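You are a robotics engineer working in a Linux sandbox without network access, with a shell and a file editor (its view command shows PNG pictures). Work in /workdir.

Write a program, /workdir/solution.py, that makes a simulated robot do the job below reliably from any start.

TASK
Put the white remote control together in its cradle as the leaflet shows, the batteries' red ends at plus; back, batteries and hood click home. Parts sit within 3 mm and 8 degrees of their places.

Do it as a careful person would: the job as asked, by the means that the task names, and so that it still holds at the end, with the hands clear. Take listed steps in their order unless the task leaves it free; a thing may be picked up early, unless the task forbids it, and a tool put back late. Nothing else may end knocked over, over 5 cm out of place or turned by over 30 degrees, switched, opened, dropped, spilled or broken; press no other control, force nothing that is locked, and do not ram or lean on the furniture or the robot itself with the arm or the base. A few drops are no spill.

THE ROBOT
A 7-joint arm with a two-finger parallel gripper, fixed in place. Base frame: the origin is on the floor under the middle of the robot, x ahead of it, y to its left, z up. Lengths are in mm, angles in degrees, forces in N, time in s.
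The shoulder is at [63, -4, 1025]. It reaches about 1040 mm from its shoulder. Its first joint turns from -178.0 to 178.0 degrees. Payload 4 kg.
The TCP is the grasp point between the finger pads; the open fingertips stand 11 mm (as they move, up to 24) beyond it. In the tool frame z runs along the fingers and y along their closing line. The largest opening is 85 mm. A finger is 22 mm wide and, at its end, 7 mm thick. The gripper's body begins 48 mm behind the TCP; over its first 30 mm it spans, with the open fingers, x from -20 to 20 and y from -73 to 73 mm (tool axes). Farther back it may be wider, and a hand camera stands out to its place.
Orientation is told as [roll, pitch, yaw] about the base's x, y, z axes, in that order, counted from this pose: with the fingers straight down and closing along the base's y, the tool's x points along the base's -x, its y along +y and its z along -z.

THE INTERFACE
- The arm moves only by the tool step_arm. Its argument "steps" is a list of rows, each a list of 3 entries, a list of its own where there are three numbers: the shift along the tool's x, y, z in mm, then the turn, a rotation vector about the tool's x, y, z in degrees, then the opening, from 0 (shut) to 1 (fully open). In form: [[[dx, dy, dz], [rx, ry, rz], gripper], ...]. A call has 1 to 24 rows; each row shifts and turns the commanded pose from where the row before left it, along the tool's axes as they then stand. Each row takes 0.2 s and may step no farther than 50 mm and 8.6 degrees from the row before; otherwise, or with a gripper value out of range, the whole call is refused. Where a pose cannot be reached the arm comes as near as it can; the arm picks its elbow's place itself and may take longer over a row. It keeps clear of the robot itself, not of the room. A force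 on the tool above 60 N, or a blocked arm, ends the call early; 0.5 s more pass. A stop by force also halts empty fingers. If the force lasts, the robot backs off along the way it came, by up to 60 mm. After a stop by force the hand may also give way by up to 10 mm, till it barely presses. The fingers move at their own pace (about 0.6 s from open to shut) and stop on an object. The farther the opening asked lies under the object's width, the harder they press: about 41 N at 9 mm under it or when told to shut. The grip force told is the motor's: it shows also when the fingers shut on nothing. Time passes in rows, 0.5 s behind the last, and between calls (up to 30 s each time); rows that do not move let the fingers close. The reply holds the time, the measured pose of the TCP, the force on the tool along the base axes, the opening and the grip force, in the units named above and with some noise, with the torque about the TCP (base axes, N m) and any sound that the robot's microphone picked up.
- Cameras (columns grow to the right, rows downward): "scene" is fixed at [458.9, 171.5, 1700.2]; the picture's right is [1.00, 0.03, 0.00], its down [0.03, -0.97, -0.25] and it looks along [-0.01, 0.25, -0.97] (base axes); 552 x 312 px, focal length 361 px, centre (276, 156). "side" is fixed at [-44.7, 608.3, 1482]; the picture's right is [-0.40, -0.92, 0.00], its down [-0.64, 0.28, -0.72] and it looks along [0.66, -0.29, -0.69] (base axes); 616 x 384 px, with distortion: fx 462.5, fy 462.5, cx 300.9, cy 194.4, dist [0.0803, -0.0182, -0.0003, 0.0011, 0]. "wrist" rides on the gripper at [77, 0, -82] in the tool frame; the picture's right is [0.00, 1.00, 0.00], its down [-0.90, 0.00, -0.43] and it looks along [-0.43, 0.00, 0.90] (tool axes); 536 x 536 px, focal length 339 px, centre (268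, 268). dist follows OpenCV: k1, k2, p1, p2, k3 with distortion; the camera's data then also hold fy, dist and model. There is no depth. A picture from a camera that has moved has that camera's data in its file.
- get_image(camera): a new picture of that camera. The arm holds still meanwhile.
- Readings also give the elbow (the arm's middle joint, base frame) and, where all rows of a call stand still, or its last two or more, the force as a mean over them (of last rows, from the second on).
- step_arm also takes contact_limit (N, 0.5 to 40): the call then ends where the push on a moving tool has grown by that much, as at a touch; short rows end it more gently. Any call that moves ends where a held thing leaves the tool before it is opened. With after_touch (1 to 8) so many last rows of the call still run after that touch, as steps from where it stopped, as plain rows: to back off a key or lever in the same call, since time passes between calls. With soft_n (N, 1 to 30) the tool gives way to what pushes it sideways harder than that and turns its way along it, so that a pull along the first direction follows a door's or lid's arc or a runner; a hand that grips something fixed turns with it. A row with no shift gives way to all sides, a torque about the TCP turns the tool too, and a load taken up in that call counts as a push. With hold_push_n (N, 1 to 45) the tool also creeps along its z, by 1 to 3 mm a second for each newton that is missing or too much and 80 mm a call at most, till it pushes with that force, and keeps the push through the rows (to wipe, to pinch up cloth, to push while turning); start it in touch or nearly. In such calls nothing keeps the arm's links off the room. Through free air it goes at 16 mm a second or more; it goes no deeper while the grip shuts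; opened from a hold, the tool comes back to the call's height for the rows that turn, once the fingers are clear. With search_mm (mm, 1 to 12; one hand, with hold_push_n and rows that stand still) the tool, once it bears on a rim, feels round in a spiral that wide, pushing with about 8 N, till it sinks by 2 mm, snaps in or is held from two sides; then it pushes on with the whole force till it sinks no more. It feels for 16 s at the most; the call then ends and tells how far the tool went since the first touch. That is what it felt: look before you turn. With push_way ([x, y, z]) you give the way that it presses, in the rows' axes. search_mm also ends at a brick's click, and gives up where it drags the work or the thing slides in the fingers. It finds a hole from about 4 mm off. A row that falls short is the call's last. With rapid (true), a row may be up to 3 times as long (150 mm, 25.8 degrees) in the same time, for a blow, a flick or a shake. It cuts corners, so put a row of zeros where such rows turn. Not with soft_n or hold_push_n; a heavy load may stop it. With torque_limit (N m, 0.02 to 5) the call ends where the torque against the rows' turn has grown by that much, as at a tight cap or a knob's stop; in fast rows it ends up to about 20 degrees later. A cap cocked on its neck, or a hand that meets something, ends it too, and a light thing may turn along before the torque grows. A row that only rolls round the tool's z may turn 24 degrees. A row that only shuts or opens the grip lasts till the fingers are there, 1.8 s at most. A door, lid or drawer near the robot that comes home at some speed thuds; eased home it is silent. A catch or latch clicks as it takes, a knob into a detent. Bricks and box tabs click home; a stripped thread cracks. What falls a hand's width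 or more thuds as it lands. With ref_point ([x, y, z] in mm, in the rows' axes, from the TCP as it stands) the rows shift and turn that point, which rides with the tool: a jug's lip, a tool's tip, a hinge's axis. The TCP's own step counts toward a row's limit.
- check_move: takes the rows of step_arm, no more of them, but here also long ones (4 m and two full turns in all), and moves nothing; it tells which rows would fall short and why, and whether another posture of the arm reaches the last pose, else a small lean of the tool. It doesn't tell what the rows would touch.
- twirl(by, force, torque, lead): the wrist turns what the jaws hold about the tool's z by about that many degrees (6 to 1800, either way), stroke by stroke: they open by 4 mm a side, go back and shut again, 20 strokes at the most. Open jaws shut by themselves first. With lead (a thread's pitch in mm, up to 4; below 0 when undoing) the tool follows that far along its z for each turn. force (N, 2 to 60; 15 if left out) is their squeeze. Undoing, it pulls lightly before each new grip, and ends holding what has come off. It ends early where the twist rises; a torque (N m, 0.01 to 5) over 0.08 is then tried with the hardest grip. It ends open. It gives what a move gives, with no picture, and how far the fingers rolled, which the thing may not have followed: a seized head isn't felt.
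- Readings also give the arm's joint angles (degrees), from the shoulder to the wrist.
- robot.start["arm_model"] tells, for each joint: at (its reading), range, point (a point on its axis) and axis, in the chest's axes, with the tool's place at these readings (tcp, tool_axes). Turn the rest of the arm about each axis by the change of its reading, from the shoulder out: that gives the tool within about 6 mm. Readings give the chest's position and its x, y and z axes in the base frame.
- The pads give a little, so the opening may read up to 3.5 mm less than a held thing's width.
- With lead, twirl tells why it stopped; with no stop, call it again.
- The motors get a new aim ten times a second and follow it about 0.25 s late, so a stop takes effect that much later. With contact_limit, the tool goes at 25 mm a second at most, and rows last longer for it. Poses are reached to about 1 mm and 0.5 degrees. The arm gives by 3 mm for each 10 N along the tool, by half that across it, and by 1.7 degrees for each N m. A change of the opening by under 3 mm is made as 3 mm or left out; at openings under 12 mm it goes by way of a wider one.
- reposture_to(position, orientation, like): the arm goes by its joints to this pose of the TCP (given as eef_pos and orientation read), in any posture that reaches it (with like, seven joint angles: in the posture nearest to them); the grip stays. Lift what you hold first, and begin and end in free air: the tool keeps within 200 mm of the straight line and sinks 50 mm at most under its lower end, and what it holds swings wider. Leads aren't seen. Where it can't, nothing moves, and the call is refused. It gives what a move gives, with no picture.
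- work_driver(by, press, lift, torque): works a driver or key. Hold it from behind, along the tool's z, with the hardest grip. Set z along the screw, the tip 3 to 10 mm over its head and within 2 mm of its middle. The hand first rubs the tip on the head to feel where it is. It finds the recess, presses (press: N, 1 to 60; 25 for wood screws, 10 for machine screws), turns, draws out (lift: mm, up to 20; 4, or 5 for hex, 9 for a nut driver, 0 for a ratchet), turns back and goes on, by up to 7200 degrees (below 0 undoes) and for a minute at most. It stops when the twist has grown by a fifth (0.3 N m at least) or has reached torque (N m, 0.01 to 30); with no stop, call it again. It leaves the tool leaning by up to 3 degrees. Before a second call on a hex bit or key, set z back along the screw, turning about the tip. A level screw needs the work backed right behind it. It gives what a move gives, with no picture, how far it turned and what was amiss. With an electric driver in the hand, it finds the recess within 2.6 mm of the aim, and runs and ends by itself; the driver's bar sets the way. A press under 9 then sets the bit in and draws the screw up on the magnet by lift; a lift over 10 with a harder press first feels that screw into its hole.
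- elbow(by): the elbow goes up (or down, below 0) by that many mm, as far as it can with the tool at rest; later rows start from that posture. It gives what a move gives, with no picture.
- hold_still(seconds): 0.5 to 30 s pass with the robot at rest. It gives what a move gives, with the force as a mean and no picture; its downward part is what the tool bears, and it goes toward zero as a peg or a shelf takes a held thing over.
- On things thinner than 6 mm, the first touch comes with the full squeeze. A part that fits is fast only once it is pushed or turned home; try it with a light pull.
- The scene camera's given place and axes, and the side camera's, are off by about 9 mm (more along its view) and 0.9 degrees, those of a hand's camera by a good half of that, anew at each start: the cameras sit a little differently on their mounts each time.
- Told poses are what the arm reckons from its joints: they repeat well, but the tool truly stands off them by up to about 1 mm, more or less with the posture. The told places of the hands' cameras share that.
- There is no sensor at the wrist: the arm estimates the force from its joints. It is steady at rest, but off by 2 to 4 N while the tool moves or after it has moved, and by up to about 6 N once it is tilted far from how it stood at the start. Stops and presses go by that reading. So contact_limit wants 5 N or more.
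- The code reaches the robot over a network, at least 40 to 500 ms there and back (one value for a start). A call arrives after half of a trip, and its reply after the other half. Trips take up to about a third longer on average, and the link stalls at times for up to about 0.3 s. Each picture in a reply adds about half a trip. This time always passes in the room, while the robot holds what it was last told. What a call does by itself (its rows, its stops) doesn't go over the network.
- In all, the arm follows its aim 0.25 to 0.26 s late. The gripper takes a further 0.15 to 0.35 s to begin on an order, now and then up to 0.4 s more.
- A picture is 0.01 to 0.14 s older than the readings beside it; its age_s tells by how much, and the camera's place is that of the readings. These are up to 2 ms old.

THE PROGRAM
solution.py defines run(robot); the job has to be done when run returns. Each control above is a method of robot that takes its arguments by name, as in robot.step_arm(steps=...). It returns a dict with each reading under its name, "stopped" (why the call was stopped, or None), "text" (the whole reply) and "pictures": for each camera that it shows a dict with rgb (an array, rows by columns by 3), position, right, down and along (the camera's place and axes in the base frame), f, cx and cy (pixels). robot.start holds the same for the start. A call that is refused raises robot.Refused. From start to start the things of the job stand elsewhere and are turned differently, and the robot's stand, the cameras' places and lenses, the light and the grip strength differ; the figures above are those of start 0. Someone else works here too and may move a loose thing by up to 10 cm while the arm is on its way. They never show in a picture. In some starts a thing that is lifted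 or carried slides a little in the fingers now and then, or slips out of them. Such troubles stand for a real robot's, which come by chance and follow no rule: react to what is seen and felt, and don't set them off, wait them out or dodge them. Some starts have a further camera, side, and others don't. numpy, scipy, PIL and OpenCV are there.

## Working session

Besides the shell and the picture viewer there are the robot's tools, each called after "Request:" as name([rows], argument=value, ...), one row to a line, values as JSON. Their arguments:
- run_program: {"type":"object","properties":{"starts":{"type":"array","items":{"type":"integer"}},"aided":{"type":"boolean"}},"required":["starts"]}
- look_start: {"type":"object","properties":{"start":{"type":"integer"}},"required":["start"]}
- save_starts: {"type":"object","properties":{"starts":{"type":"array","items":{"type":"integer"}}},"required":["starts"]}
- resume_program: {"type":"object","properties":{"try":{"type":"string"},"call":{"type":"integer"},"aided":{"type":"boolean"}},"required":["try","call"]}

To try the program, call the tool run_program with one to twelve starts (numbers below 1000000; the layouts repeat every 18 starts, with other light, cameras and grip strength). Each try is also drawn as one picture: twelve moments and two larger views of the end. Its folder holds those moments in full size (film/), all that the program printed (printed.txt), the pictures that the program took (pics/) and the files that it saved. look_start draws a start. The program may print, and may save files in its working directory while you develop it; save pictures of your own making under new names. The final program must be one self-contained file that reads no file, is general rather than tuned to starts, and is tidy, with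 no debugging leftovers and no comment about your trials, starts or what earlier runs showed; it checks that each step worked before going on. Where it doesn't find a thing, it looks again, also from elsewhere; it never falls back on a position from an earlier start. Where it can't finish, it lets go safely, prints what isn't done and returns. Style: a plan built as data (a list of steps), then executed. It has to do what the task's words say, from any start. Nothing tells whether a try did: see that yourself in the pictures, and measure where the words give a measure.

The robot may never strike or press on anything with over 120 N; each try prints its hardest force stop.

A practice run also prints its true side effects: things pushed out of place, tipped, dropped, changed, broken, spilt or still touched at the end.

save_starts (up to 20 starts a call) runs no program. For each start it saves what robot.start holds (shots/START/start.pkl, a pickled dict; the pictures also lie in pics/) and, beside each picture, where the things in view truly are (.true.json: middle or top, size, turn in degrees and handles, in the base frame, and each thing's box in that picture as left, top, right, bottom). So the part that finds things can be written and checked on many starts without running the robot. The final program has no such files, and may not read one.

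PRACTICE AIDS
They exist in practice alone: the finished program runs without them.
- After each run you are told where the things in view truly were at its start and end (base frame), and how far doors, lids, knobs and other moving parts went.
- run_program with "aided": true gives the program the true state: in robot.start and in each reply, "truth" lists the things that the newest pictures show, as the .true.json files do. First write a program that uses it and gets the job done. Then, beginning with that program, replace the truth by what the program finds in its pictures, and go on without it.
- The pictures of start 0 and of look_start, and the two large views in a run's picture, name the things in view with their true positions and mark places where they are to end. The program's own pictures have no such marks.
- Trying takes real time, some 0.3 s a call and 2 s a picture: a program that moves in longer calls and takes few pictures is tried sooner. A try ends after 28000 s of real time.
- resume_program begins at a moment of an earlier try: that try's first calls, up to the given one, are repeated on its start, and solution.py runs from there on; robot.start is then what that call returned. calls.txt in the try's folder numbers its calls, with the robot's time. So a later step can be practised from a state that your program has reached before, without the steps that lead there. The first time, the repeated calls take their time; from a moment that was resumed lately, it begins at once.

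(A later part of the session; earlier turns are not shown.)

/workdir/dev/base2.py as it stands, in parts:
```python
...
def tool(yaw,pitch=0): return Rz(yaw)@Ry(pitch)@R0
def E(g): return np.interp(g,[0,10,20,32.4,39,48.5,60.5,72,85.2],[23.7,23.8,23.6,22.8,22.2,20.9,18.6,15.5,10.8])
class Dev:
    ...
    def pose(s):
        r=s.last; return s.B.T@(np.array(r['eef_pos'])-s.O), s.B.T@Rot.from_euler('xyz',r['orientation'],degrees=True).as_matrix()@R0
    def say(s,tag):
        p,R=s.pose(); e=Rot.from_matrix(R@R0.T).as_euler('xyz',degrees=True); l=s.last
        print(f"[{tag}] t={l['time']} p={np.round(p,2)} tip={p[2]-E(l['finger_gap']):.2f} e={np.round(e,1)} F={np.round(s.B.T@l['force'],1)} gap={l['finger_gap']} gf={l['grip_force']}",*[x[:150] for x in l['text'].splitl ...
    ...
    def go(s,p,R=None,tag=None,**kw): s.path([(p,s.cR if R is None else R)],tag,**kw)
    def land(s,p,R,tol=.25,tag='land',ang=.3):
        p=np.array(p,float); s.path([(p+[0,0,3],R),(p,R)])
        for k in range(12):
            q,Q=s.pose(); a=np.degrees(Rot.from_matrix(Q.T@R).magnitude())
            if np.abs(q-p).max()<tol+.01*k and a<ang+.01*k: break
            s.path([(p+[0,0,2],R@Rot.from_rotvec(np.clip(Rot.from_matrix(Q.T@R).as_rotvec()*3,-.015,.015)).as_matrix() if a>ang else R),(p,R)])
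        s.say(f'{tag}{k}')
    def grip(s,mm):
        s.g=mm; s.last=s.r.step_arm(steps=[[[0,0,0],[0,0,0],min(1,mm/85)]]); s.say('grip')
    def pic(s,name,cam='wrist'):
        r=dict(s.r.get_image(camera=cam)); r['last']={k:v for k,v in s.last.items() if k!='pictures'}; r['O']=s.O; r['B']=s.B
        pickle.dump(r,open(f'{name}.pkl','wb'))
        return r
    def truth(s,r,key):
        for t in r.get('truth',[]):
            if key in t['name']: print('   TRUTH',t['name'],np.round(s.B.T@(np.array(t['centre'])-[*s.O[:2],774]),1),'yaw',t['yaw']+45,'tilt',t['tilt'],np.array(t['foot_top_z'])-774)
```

View /workdir/pics/m.png

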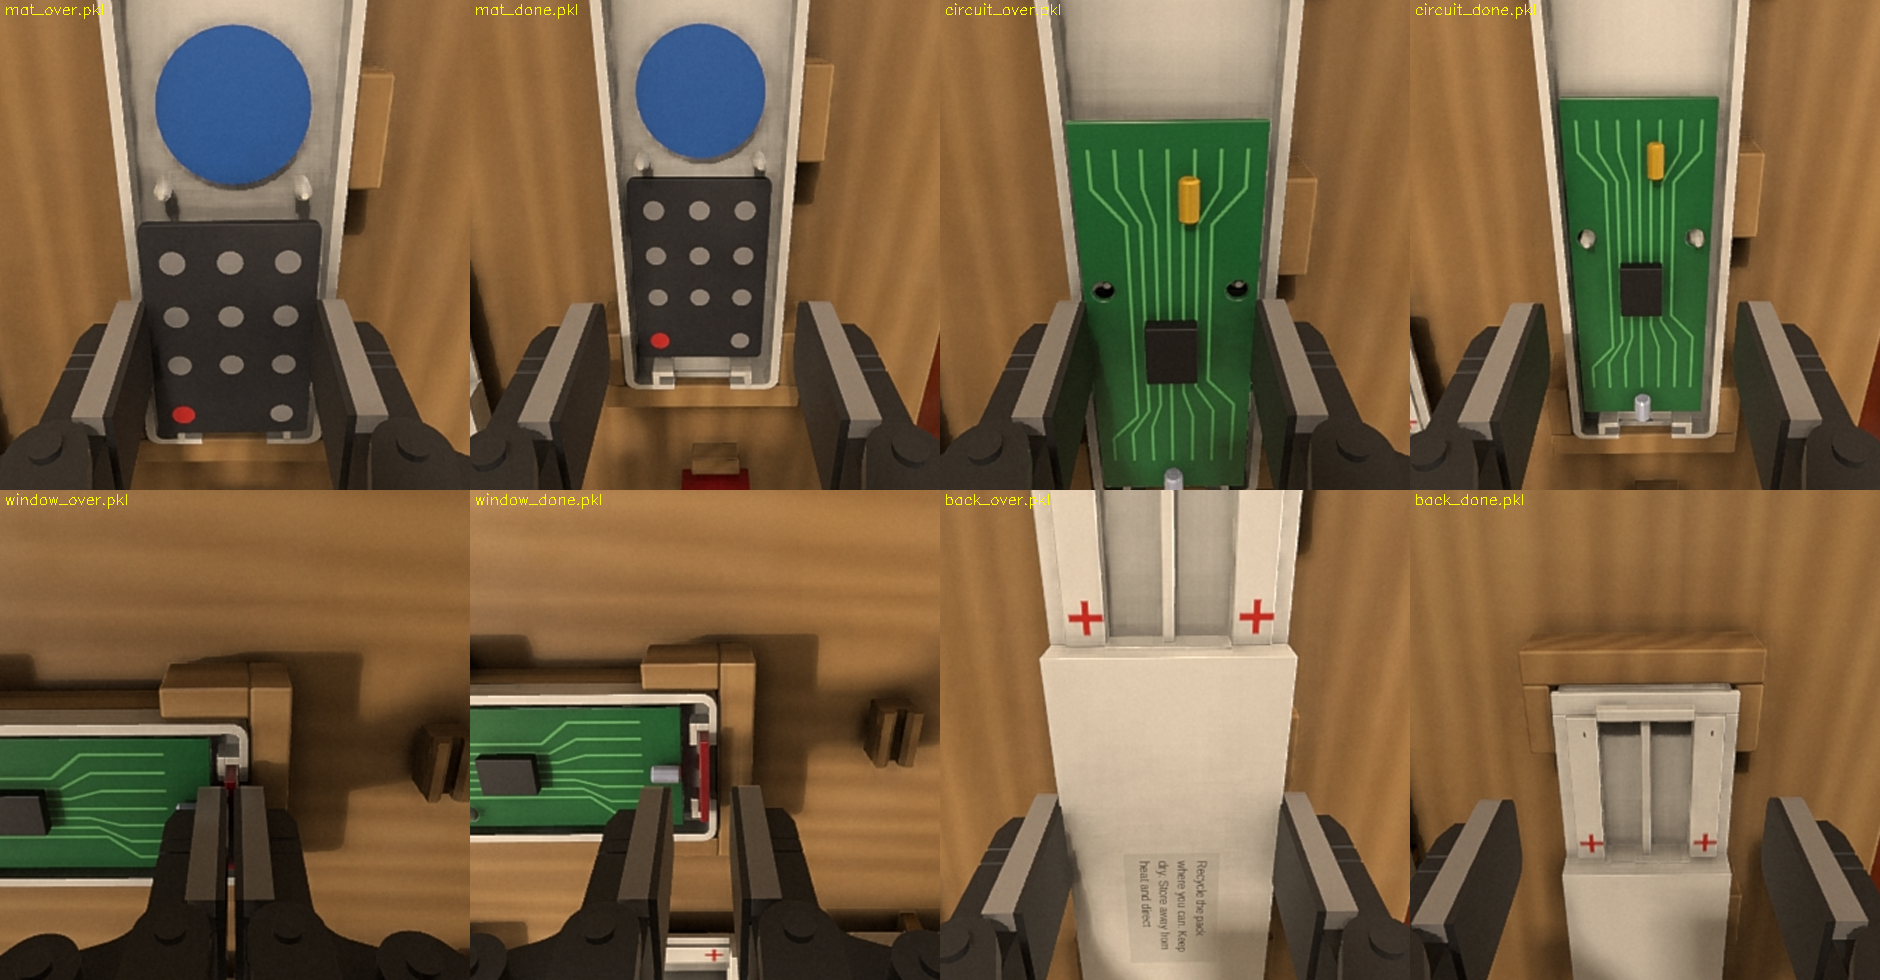

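```bash
cd /workdir && tail -14 runs/011_start4/calls.txt | cut -c1-150; cat > dev/e7.py <<'E'
def run(robot):
    d=Dev(robot,O=[413.66,385.36,774.5]); d.g=39
    off=np.array([-.6,.46,0])
    d.say('start')
    for k in range(13):
        d.go(d.cp-[0,0,2],tag='push')
        if d.last['force'][2]>46: break
    d.truth(d.pic('back_pushed'),'back'); d.go(d.cp+[0,0,2*k],tag='ease'); d.grip(58); d.go(d.cp+[0,0,40])
    def pick(nm,xy,yaw,w,tip,under=4):
        print('=====',nm)
        R=tool(yaw); d.g=min(85,w+10); d.go([*xy,85],R); d.land([*xy,tip+E(w)],R,tol=.3); d.grip(max(0,w-under)); d.go([*xy,80],tag='lift'); d.truth(d.pic(nm+'_held'),nm.strip('12'))
    def look(nm,xy,yaw):
        d.go(d.cp+[0,0,20]); d.go([*xy,75],tool(yaw)); d.truth(d.pic(nm+'_done'),nm.strip('12'))
    for nm,y,v in (('battery1',-19.5,-6.7),('battery2',30.5,6.7)):
        pick(nm,(204.2,y),0,10.5,7.5,under=6)
        T=np.array([-57.7,v,0])+off
        d.go(T+[0,0,80]); d.land(T+[0,0,36+E(10)],tool(0),tol=.25); d.pic(nm+'_over')
        d.go(T+[0,0,18+E(10)],step=1.2,contact_limit=6,tag='down'); z=d.pose()[0][2]
        d.land(T+[0,0,z+.5],tool(0),tol=.25); d.grip(16); look(nm,T[:2],0)
        d.grip(0); d.go(T+[0,0,38+E(0)]); d.go(T+[0,0,22+E(0)],step=1.2,contact_limit=6,tag='down')
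        for k in range(14):
            d.go(d.cp-[0,0,2],tag='push')
            if d.last['force'][2]>40 or 'click' in d.last['text']: break
        d.go(d.cp+[0,0,2*k]); look(nm+'1',T[:2],0)
    pick('hood',(-30.63,-104.49),0,48,8.5,under=9)
    T=np.array([-86+25.6,0,0])+off
    d.go(T+[0,0,80]); d.land(T+[0,0,38+E(48)],tool(0),tol=.25); d.pic('hood_over')
    d.go(T+[0,0,20+E(48)],step=1.2,contact_limit=6,tag='down')
    for k in range(14):
        d.go(d.cp-[0,0,2],tag='push')
        if d.last['force'][2]>40 or 'click' in d.last['text']: break
    d.go(d.cp+[0,0,2*k]); d.grip(58); look('hood',T[:2],0)
E
cat dev/base2.py dev/e7.py > solution.py
```

```text
100 107.3 s step_arm
101 107.4 s get_image
102 108.2 s step_arm
103 109.0 s step_arm
104 109.8 s step_arm
105 110.6 s step_arm
106 111.3 s step_arm
107 112.1 s step_arm
108 112.2 s get_image
109 113.0 s step_arm
110 114.6 s step_arm
111 115.4 s step_arm
112 116.4 s step_arm
113 116.5 s get_image
```

```bash
cd /workdir && ls && ls runs && cat dev/base2.py && cat dev/e7.py
```

```text
dev
pics
runs
shots
solution.py
start0
002_start1
003_start0
004_start0
005_start4
006_start4
007_start4
008_start4
009_start4
010_start4
011_start4
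import numpy as np, pickle, time
from scipy.spatial.transform import Rotation as Rot
np.set_printoptions(suppress=True,linewidth=200)
R0=np.diag([-1.,1,-1])
def Rz(a): return Rot.from_euler('z',a,degrees=True).as_matrix()
def Ry(a): return Rot.from_euler('y',a,degrees=True).as_matrix()
def Rx(a): return Rot.from_euler('x',a,degrees=True).as_matrix()
def tool(yaw,pitch=0): return Rz(yaw)@Ry(pitch)@R0
def E(g): return np.interp(g,[0,10,20,32.4,39,48.5,60.5,72,85.2],[23.7,23.8,23.6,22.8,22.2,20.9,18.6,15.5,10.8])
class Dev:
    def __init__(s,robot,O,yaw=-45):
        s.r=robot; s.last=robot.start; s.g=robot.start['finger_gap']; s.O=np.array(O,float); s.B=Rz(yaw); s.cp,s.cR=s.pose()
    def pose(s):
        r=s.last; return s.B.T@(np.array(r['eef_pos'])-s.O), s.B.T@Rot.from_euler('xyz',r['orientation'],degrees=True).as_matrix()@R0
    def say(s,tag):
        p,R=s.pose(); e=Rot.from_matrix(R@R0.T).as_euler('xyz',degrees=True); l=s.last
        print(f"[{tag}] t={l['time']} p={np.round(p,2)} tip={p[2]-E(l['finger_gap']):.2f} e={np.round(e,1)} F={np.round(s.B.T@l['force'],1)} gap={l['finger_gap']} gf={l['grip_force']}",*[x[:150] for x in l['text'].splitlines() if not x.startswith(('time','eef','orient','force:','torque:','finger_gap','grip_force','joint','elbow','chest','mean force'))])
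    def path(s,ws,tag=None,step=40,tail=0,**kw):
        rows=[]
        for p,R in ws:
            p=np.array(p,float); rv=Rot.from_matrix(s.cR.T@R).as_rotvec(); n=max(1,int(np.ceil(np.linalg.norm(p-s.cp)/step)),int(np.ceil(np.degrees(np.linalg.norm(rv))/8)))
            dR=Rot.from_rotvec(rv/n).as_matrix(); Rc=s.cR
            for i in range(n): rows.append([(Rc.T@(p-s.cp)/n).tolist(),np.degrees(rv/n).tolist(),min(1,s.g/85)]); Rc=Rc@dR
            s.cp,s.cR=p,R
        rows+=[[[0,0,0],[0,0,0],min(1,s.g/85)]]*tail
        for i in range(0,len(rows),24):
            s.last=s.r.step_arm(steps=rows[i:i+24],**kw)
            if s.last['stopped']: break
        p,R=s.pose()
        if s.last['stopped'] or 'hold_push_n' in kw: s.cp=np.r_[s.cp[:2],p[2]]
        elif abs(s.last['force'][2])<4: s.cp=s.cp+.3*(p-s.cp); s.cR=s.cR@Rot.from_rotvec(.15*Rot.from_matrix(s.cR.T@R).as_rotvec()).as_matrix()
        if tag: s.say(tag)
    def go(s,p,R=None,tag=None,**kw): s.path([(p,s.cR if R is None else R)],tag,**kw)
    def land(s,p,R,tol=.25,tag='land',ang=.3):
        p=np.array(p,float); s.path([(p+[0,0,3],R),(p,R)])
        for k in range(12):
            q,Q=s.pose(); a=np.degrees(Rot.from_matrix(Q.T@R).magnitude())
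            if np.abs(q-p).max()<tol+.01*k and a<ang+.01*k: break
            s.path([(p+[0,0,2],R@Rot.from_rotvec(np.clip(Rot.from_matrix(Q.T@R).as_rotvec()*3,-.015,.015)).as_matrix() if a>ang else R),(p,R)])
        s.say(f'{tag}{k}')
    def grip(s,mm):
        s.g=mm; s.last=s.r.step_arm(steps=[[[0,0,0],[0,0,0],min(1,mm/85)]]); s.say('grip')
    def pic(s,name,cam='wrist'):
        r=dict(s.r.get_image(camera=cam)); r['last']={k:v for k,v in s.last.items() if k!='pictures'}; r['O']=s.O; r['B']=s.B
        pickle.dump(r,open(f'{name}.pkl','wb'))
        return r
    def truth(s,r,key):
        for t in r.get('truth',[]):
            if key in t['name']: print('   TRUTH',t['name'],np.round(s.B.T@(np.array(t['centre'])-[*s.O[:2],774]),1),'yaw',t['yaw']+45,'tilt',t['tilt'],np.array(t['foot_top_z'])-774)
def run(robot):
    d=Dev(robot,O=[413.66,385.36,774.5]); d.g=39
    off=np.array([-.6,.46,0])
    d.say('start')
    for k in range(13):
        d.go(d.cp-[0,0,2],tag='push')
        if d.last['force'][2]>46: break
    d.truth(d.pic('back_pushed'),'back'); d.go(d.cp+[0,0,2*k],tag='ease'); d.grip(58); d.go(d.cp+[0,0,40])
    def pick(nm,xy,yaw,w,tip,under=4):
        print('=====',nm)
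        R=tool(yaw); d.g=min(85,w+10); d.go([*xy,85],R); d.land([*xy,tip+E(w)],R,tol=.3); d.grip(max(0,w-under)); d.go([*xy,80],tag='lift'); d.truth(d.pic(nm+'_held'),nm.strip('12'))
    def look(nm,xy,yaw):
        d.go(d.cp+[0,0,20]); d.go([*xy,75],tool(yaw)); d.truth(d.pic(nm+'_done'),nm.strip('12'))
    for nm,y,v in (('battery1',-19.5,-6.7),('battery2',30.5,6.7)):
        pick(nm,(204.2,y),0,10.5,7.5,under=6)
        T=np.array([-57.7,v,0])+off
        d.go(T+[0,0,80]); d.land(T+[0,0,36+E(10)],tool(0),tol=.25); d.pic(nm+'_over')
        d.go(T+[0,0,18+E(10)],step=1.2,contact_limit=6,tag='down'); z=d.pose()[0][2]
        d.land(T+[0,0,z+.5],tool(0),tol=.25); d.grip(16); look(nm,T[:2],0)
        d.grip(0); d.go(T+[0,0,38+E(0)]); d.go(T+[0,0,22+E(0)],step=1.2,contact_limit=6,tag='down')
        for k in range(14):
            d.go(d.cp-[0,0,2],tag='push')
            if d.last['force'][2]>40 or 'click' in d.last['text']: break
        d.go(d.cp+[0,0,2*k]); look(nm+'1',T[:2],0)
    pick('hood',(-30.63,-104.49),0,48,8.5,under=9)
    T=np.array([-86+25.6,0,0])+off
    d.go(T+[0,0,80]); d.land(T+[0,0,38+E(48)],tool(0),tol=.25); d.pic('hood_over')
    d.go(T+[0,0,20+E(48)],step=1.2,contact_limit=6,tag='down')
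    for k in range(14):
        d.go(d.cp-[0,0,2],tag='push')
        if d.last['force'][2]>40 or 'click' in d.last['text']: break
    d.go(d.cp+[0,0,2*k]); d.grip(58); look('hood',T[:2],0)
```

```bash
cd /workdir && cat dev/vis.py && cat dev/mont.py && tail -30 runs/011_start4/calls.txt | cut -c1-220
```

```text
import pickle,numpy as np,cv2,glob,os
from scipy.spatial.transform import Rotation as Rot
from scipy.ndimage import map_coordinates
from scipy.optimize import least_squares
class V:
    def __init__(s,f):
        r=pickle.load(open(f,'rb')); p=r['pictures']['wrist']; s.name=os.path.basename(f)[:-4]; s.r=r
        s.rgb=p['rgb']; s.f=p['f']; s.c=np.array([p['cx'],p['cy']])-0.5
        B,O=r['B'],r['O']; s.t=B.T@(p['position']-O); R=B.T@np.stack([p['right'],p['down'],p['along']],1)
        u,_,vt=np.linalg.svd(R); s.R=u@vt
        s.gray=cv2.GaussianBlur(s.rgb.astype(np.float32).mean(2),(0,0),0.7)
    def cam(s,m): return s.t+s.R@m[:3], s.R@Rot.from_rotvec(np.radians(m[3:6])).as_matrix()
    def proj(s,P,m):
        t,R=s.cam(m); q=(np.asarray(P,float)-t)@R; f=s.f*(1+(m[6] if len(m)>6 else 0)/100); return q[...,:2]/q[...,2:]*f+s.c
    def back(s,px,z,m):
        t,R=s.cam(m); px=np.asarray(px,float); d=np.concatenate([(px-s.c)/s.f,np.ones(px.shape[:-1]+(1,))],-1)@R.T; return t+d*((z-t[2])/d[...,2:])
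    def rect(s,m,z,u0,u1,v0,v1,k=8,grid=5):
        U,Vv=np.meshgrid(u0+(np.arange((u1-u0)*k)+.5)/k,v1-(np.arange((v1-v0)*k)+.5)/k)
        px=s.proj(np.stack([U,Vv,U*0+z],-1),m).astype(np.float32)
        im=cv2.remap(s.rgb[:,:,::-1].copy(),px[...,0],px[...,1],cv2.INTER_CUBIC)
        if grid:
            o=im.copy()
            for u in range(int(np.ceil(u0/grid))*grid,u1+1,grid):
                cv2.line(o,(int((u-u0)*k),0),(int((u-u0)*k),o.shape[0]),(255,255,0),1)
            for v in range(int(np.ceil(v0/grid))*grid,v1+1,grid):
                cv2.line(o,(0,int((v1-v)*k)),(o.shape[1],int((v1-v)*k)),(255,255,0),1)
            im=cv2.addWeighted(im,.75,o,.25,0)
            for u in range(int(np.ceil(u0/10))*10,u1+1,10): cv2.putText(im,str(u),(int((u-u0)*k)+1,12),0,.4,(0,255,255),1)
            for v in range(int(np.ceil(v0/10))*10,v1+1,10): cv2.putText(im,str(v),(0,int((v1-v)*k)-2),0,.4,(0,255,255),1)
            cv2.putText(im,f'{s.name} z={z}',(30,im.shape[0]-6),0,.5,(0,255,0),1)
        return im
def grid(ims,cols,out):
    h=max(i.shape[0] for i in ims);w=max(i.shape[1] for i in ims)
    M=np.zeros((h*((len(ims)+cols-1)//cols),w*min(cols,len(ims)),3),np.uint8)
    for k,i in enumerate(ims): M[k//cols*h:k//cols*h+i.shape[0],k%cols*w:k%cols*w+i.shape[1]]=i
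    cv2.imwrite(out,M)
def find_edges(v,m,P,N,rng,chan=None,minstr=3):
    """value falls along N"""
    a=v.proj(P,m); b=v.proj(P+N*.1,m); T=np.cross([0,0,1.],N); t=v.proj(P+T*.1,m)-a; t/=np.linalg.norm(t,axis=1,keepdims=True)+1e-12
    n=np.stack([t[:,1],-t[:,0]],1); n*=np.sign(((b-a)*n).sum(1))[:,None]
    s=np.arange(-rng-.5,rng+.51,.5); pts=a[:,None]+n[:,None]*s[None,:,None]
    img=v.gray if chan is None else cv2.GaussianBlur(v.rgb.astype(np.float32)@np.array(chan,np.float32),(0,0),.7)
    val=map_coordinates(img,[pts[...,1],pts[...,0]],order=3,mode='nearest')
    g=val[:,:-2]-val[:,2:]; k=np.clip(g.argmax(1),1,g.shape[1]-2); i=np.arange(len(k))
    g0,g1,g2=g[i,k-1],g[i,k],g[i,k+1]; off=np.clip(.5*(g0-g2)/np.minimum(g0-2*g1+g2,-1e-6),-1,1)
    d=s[1:-1][k]+off*.5
    ok=(g1>minstr)&(g1>=g0)&(g1>=g2)&(a>4).all(1)&(a<531).all(1)&~((a[:,1]>320)&((a[:,0]<150)|(a[:,0]>390)))&(a[:,1]<490)
    return a+n*d[:,None],n,ok
def circ(c,r,z,n=16):
    a=np.arange(n)*2*np.pi/n+.1; N=np.stack([np.cos(a),np.sin(a),0*a],1); return np.array([c[0],c[1],z])+N*r,N
def seg(a,b,z,nrm,n=12):
    t=(np.arange(n)+.5)/n; P=np.array([*a,z])+np.outer(t,[b[0]-a[0],b[1]-a[1],0]); return P,np.tile([*nrm,0.],(n,1))
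def place(P,N,x,y,yaw):
    c,s=np.cos(np.radians(yaw)),np.sin(np.radians(yaw)); R=np.array([[c,-s,0],[s,c,0],[0,0,1]]); return P@R.T+[x,y,0],N@R.T
def facing(v,m,P,N): return ((v.cam(m)[0]-P)*N).sum(1)>0
def bundle(views,feats,par,free,m,pert=None,rngs=(8,4,2.5,2,2),fit_m=True,sig=(.4,.06),verbose=True):
    """feats(par,v,m)->list of (name,P,N,chan)"""
    pert=pert if pert is not None else {}
    for v in views: pert.setdefault(v.name,np.zeros(6))
    M=lambda m,p: np.r_[m[:6]+p,m[6:]]
    for rng in rngs:
        obs=[]
        for v in views:
            mm=M(m,pert[v.name]); fs=feats(par,v,mm); o=[find_edges(v,mm,P,N,rng,ch) for _,P,N,ch in fs]
            obs.append([np.concatenate(x) for x in zip(*o)]+[np.concatenate([[f[0]]*len(f[1]) for f in fs]),mm])
        nf=len(free); nm=len(m) if fit_m else 0
        def unpack(x):
            p=dict(par); p.update(zip(free,x[:nf])); return p,(x[nf:nf+nm] if fit_m else m),x[nf+nm:].reshape(-1,6)
        def res(x,split=False):
            p,m1,pe=unpack(x); out=[]
            for v,(e,n,ok,_,mm),q in zip(views,obs,pe):
                P=np.concatenate([f[1] for f in feats(p,v,mm)]); out.append((((v.proj(P,M(m1,q))-e)*n).sum(1))[ok])
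            if split: return out
            r=np.concatenate(out)/.3; r=np.sign(r)*np.sqrt(np.log1p(r*r))
            return np.r_[r*.5,(pe/np.repeat(sig,3)).ravel(),(x[:nf]-x0[:nf])*.1]
        x0=np.r_[[par[k] for k in free],m if fit_m else [],np.concatenate([pert[v.name] for v in views])]
        from scipy.sparse import lil_matrix
        sz=[o[2].sum() for o in obs]; S=lil_matrix((sum(sz)+6*len(views)+nf,len(x0)),dtype=int); S[:,:nf+nm]=1; a=0
        for i,k in enumerate(sz):
            S[a:a+k,nf+nm+6*i:nf+nm+6*i+6]=1; a+=k; S[sum(sz)+6*i:sum(sz)+6*i+6,nf+nm+6*i:nf+nm+6*i+6]=1
        from scipy.optimize._numdiff import approx_derivative,group_columns
        gc=group_columns(S)
        x=least_squares(res,x0,jac=lambda x:approx_derivative(res,x,'2-point',abs_step=1e-5,sparsity=(S.tocsr(),gc)).toarray(),max_nfev=12).x
        par,m,pe=unpack(x)
        for v,q in zip(views,pe): pert[v.name]=q
    rs=res(x,True)
    if verbose:
        print('m',np.round(m,3)); print({k:round(float(par[k]),2) for k in free})
        names=np.concatenate([o[3][o[2]] for o in obs]); r=np.concatenate(rs)
        print(' '.join(f'{k}:{(names==k).sum()}/{np.median(r[names==k]):.2f}/{np.median(abs(r[names==k])):.2f}' for k in dict.fromkeys(names)))
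    return par,m,pert,rs
import sys,pickle,numpy as np,cv2
def load(f):
    if f.endswith('.pkl'):
        r=pickle.load(open(f,'rb')); return list(r['pictures'].values())[0]['rgb'][:,:,::-1].copy()
    return cv2.imread(f)
def mont(out,files,cols=3,scale=1.0,crop=None):
    ims=[]
    for f in files:
        im=load(f)
        if crop: im=im[crop[1]:crop[3],crop[0]:crop[2]]
        im=cv2.resize(im,None,fx=scale,fy=scale,interpolation=cv2.INTER_CUBIC)
        cv2.putText(im,f.split('/')[-1],(4,14),0,.5,(0,255,255),1); ims.append(im)
    h=max(i.shape[0] for i in ims);w=max(i.shape[1] for i in ims)
    M=np.zeros((h*((len(ims)+cols-1)//cols),w*min(cols,len(ims)),3),np.uint8)
    for k,i in enumerate(ims): M[k//cols*h:k//cols*h+i.shape[0],k%cols*w:k%cols*w+i.shape[1]]=i
    cv2.imwrite(out,M)
if __name__=='__main__':
    a=sys.argv; crop=None if a[4]=='-' else [int(x) for x in a[4].split(',')]
    mont(a[1],a[5:],int(a[2]),float(a[3]),crop)
84 90.5 s step_arm
85 92.3 s step_arm
86 93.3 s step_arm
87 93.3 s get_image
88 94.2 s step_arm
89 95.6 s step_arm
90 96.5 s step_arm
91 97.5 s step_arm
92 98.5 s step_arm
93 99.5 s step_arm
94 100.5 s step_arm
95 101.5 s step_arm
96 102.4 s step_arm
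97 103.4 s step_arm
98 104.4 s step_arm
99 104.5 s get_image
100 107.3 s step_arm
101 107.4 s get_image
102 108.2 s step_arm
103 109.0 s step_arm
104 109.8 s step_arm
105 110.6 s step_arm
106 111.3 s step_arm
107 112.1 s step_arm
108 112.2 s get_image
109 113.0 s step_arm
110 114.6 s step_arm
111 115.4 s step_arm
112 116.4 s step_arm
113 116.5 s get_image
```

Request:
resume_program(try="011_start4", call=101, aided=true)

```text
start 4: the program ran to its end; ended at 241 s after 142 calls; force stops 0; side effects: none; picture: runs/012_start4/film.png
truly, at the start (base frame, mm): round blue rocker middle [191.0, 460.0, 785.0], turned -45.0 degrees; black key mat middle [251.0, 400.0, 785.0], turned -45.0 degrees; green circuit board middle [286.0, 520.0, 789.0], turned -45.0 degrees; red window middle [516.0, 290.0, 788.0], turned -45.0 degrees; back shell middle [431.0, 226.0, 787.0], turned -45.0 degrees; yellow battery middle [544.0, 226.0, 785.0], turned -45.0 degrees; yellow battery middle [580.0, 262.0, 785.0], turned -45.0 degrees; white battery hood middle [318.0, 332.0, 784.0], turned -45.0 degrees; front shell middle [414.0, 385.0, 791.0], turned -45.0 degrees; thick cradle board middle [382.0, 354.0, 766.0], turned -45.0 degrees
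truly, at the end (base frame, mm): round blue rocker middle [410.0, 389.0, 787.0], turned -45.0 degrees; black key mat middle [446.0, 352.0, 787.0], turned -45.0 degrees; green circuit board middle [431.0, 367.0, 794.0], turned -45.0 degrees; red window middle [471.0, 327.0, 794.0], turned -45.0 degrees; back shell middle [413.0, 386.0, 798.0], turned -45.0 degrees; yellow battery middle [368.0, 422.0, 798.0], turned -45.0 degrees; yellow battery middle [378.0, 431.0, 798.0], turned -45.0 degrees; white battery hood middle [371.0, 428.0, 801.0], turned -45.0 degrees; front shell middle [413.0, 386.0, 791.0], turned -45.0 degrees; thick cradle board middle [382.0, 354.0, 766.0], turned -45.0 degrees; remote leaflet middle [584.0, 543.0, 873.0], turned -46.0 degrees; wipe pack lid middle [339.0, 856.0, 790.0], turned to -0.0 degrees (shut 0.0, open 150.0); wet wipe pack middle [339.0, 855.0, 766.0], turned 157.0 degrees
truly, parts that move: wipe pack lid turns from 0 (shut) to 150 (open) degrees: -0 at the start, -0 to -0 on the way, -0 at the end
tip=28.30 e=[ 0.4 -0.2 -0. ] F=[  3.1 -12.   41. ] gap=0.0 gf=29.9
   TRUTH yellow battery [-57.5  -7.1  24. ] yaw 0.0 tilt 23 [17. 31.]
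   TRUTH yellow battery [-57.5   7.1  24. ] yaw 0.0 tilt 25 [17. 31.]
   TRUTH white battery hood [ -30.6 -104.7   10. ] yaw 0.0 tilt 0 [ 6. 14.]
===== hood
[land3] t=217.2 p=[ -30.41 -104.45   29.7 ] tip=10.68 e=[ 0.2  0.2 -0.1] F=[-0.8  0.1 -0.3] gap=58.3 gf=0.0
[grip] t=219.1 p=[ -30.55 -104.45   29.4 ] tip=8.43 e=[-0.3  0.1 -0.1] F=[-0.9  0.6 -0.7] gap=48.0 gf=39.6
[lift] t=220.2 p=[ -30.69 -104.88   80.5 ] tip=59.53 e=[-0.1  0.1  0. ] F=[-0.1  0.1 -0.6] gap=48.0 gf=39.4
   TRUTH white battery hood [ -29.9 -105.4   61. ] yaw 0.0 tilt 0 [57. 66.]
[land2] t=224.4 p=[-61.09   0.2   59.  ] tip=38.03 e=[-0.1  0.1  0. ] F=[0.3 0.6 0.8] gap=48.0 gf=39.1
[down] t=228.0 p=[-60.81   0.06  47.9 ] tip=26.93 e=[-0.2  0.1  0. ] F=[ 0.4 -0.6  1.8] gap=48.0 gf=39.2 stopped in row 14: the force on the tool changed by as much as was asked; the commanded pose now lies on the row's line, as far along as the tool got
[push] t=228.8 p=[-60.95   0.2   47.8 ] tip=26.83 e=[-0.2  0.1  0. ] F=[ 0.4 -1.1  4.5] gap=48.0 gf=39.4
[push] t=229.6 p=[-61.02   0.41  47.7 ] tip=26.73 e=[-0.1  0.   0. ] F=[ 0.8 -2.3  8.2] gap=48.0 gf=39.5
[push] t=230.3 p=[-61.09   0.48  47.6 ] tip=26.63 e=[-0.1  0.   0. ] F=[ 1.1 -3.4 11.7] gap=48.0 gf=39.8
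[push] t=231.1 p=[-61.24   0.76  47.5 ] tip=26.53 e=[-0.1  0.   0. ] F=[ 1.3 -4.5 15.1] gap=48.0 gf=39.9
[push] t=231.9 p=[-61.31   0.98  47.4 ] tip=26.43 e=[ 0.1  0.  -0.1] F=[ 1.4 -4.2 18.3] gap=48.0 gf=39.6
[push] t=232.7 p=[-61.52   0.91  46.4 ] tip=25.43 e=[-0.1  0.   0. ] F=[ 1.6 -5.2 20.6] gap=48.0 gf=39.5 heard: snap
[push] t=233.5 p=[-61.52   0.91  46.4 ] tip=25.43 e=[-0.1  0.   0. ] F=[ 1.9 -5.7 23.1] gap=48.0 gf=39.9
[push] t=234.3 p=[-61.59   0.98  46.3 ] tip=25.33 e=[-0.1 -0.1  0. ] F=[ 2.3 -6.9 26.7] gap=48.0 gf=39.4
[push] t=235.1 p=[-61.59   0.98  46.3 ] tip=25.33 e=[-0.1 -0.1  0. ] F=[ 2.5 -8.  30.2] gap=48.0 gf=39.0
[push] t=235.8 p=[-61.59   0.98  46.3 ] tip=25.33 e=[-0.1 -0.1  0. ] F=[ 2.8 -9.1 33.6] gap=48.0 gf=39.8
[push] t=236.6 p=[-61.66   1.05  46.2 ] tip=25.23 e=[-0.  -0.1  0. ] F=[  3.1 -10.2  37.2] gap=48.0 gf=39.5
[push] t=237.4 p=[-61.66   0.91  46.  ] tip=25.03 e=[ 0.3 -0.2  0. ] F=[  3.7 -12.   41.1] gap=48.0 gf=39.8
[grip] t=239.4 p=[-61.09  -0.37  45.2 ] tip=26.14 e=[0.1 0.  0. ] F=[0.2 0.4 0.1] gap=58.1 gf=0.0
   TRUTH white battery hood [-60.3  -0.   27. ] yaw 0.0 tilt 0 [23. 32.]
```

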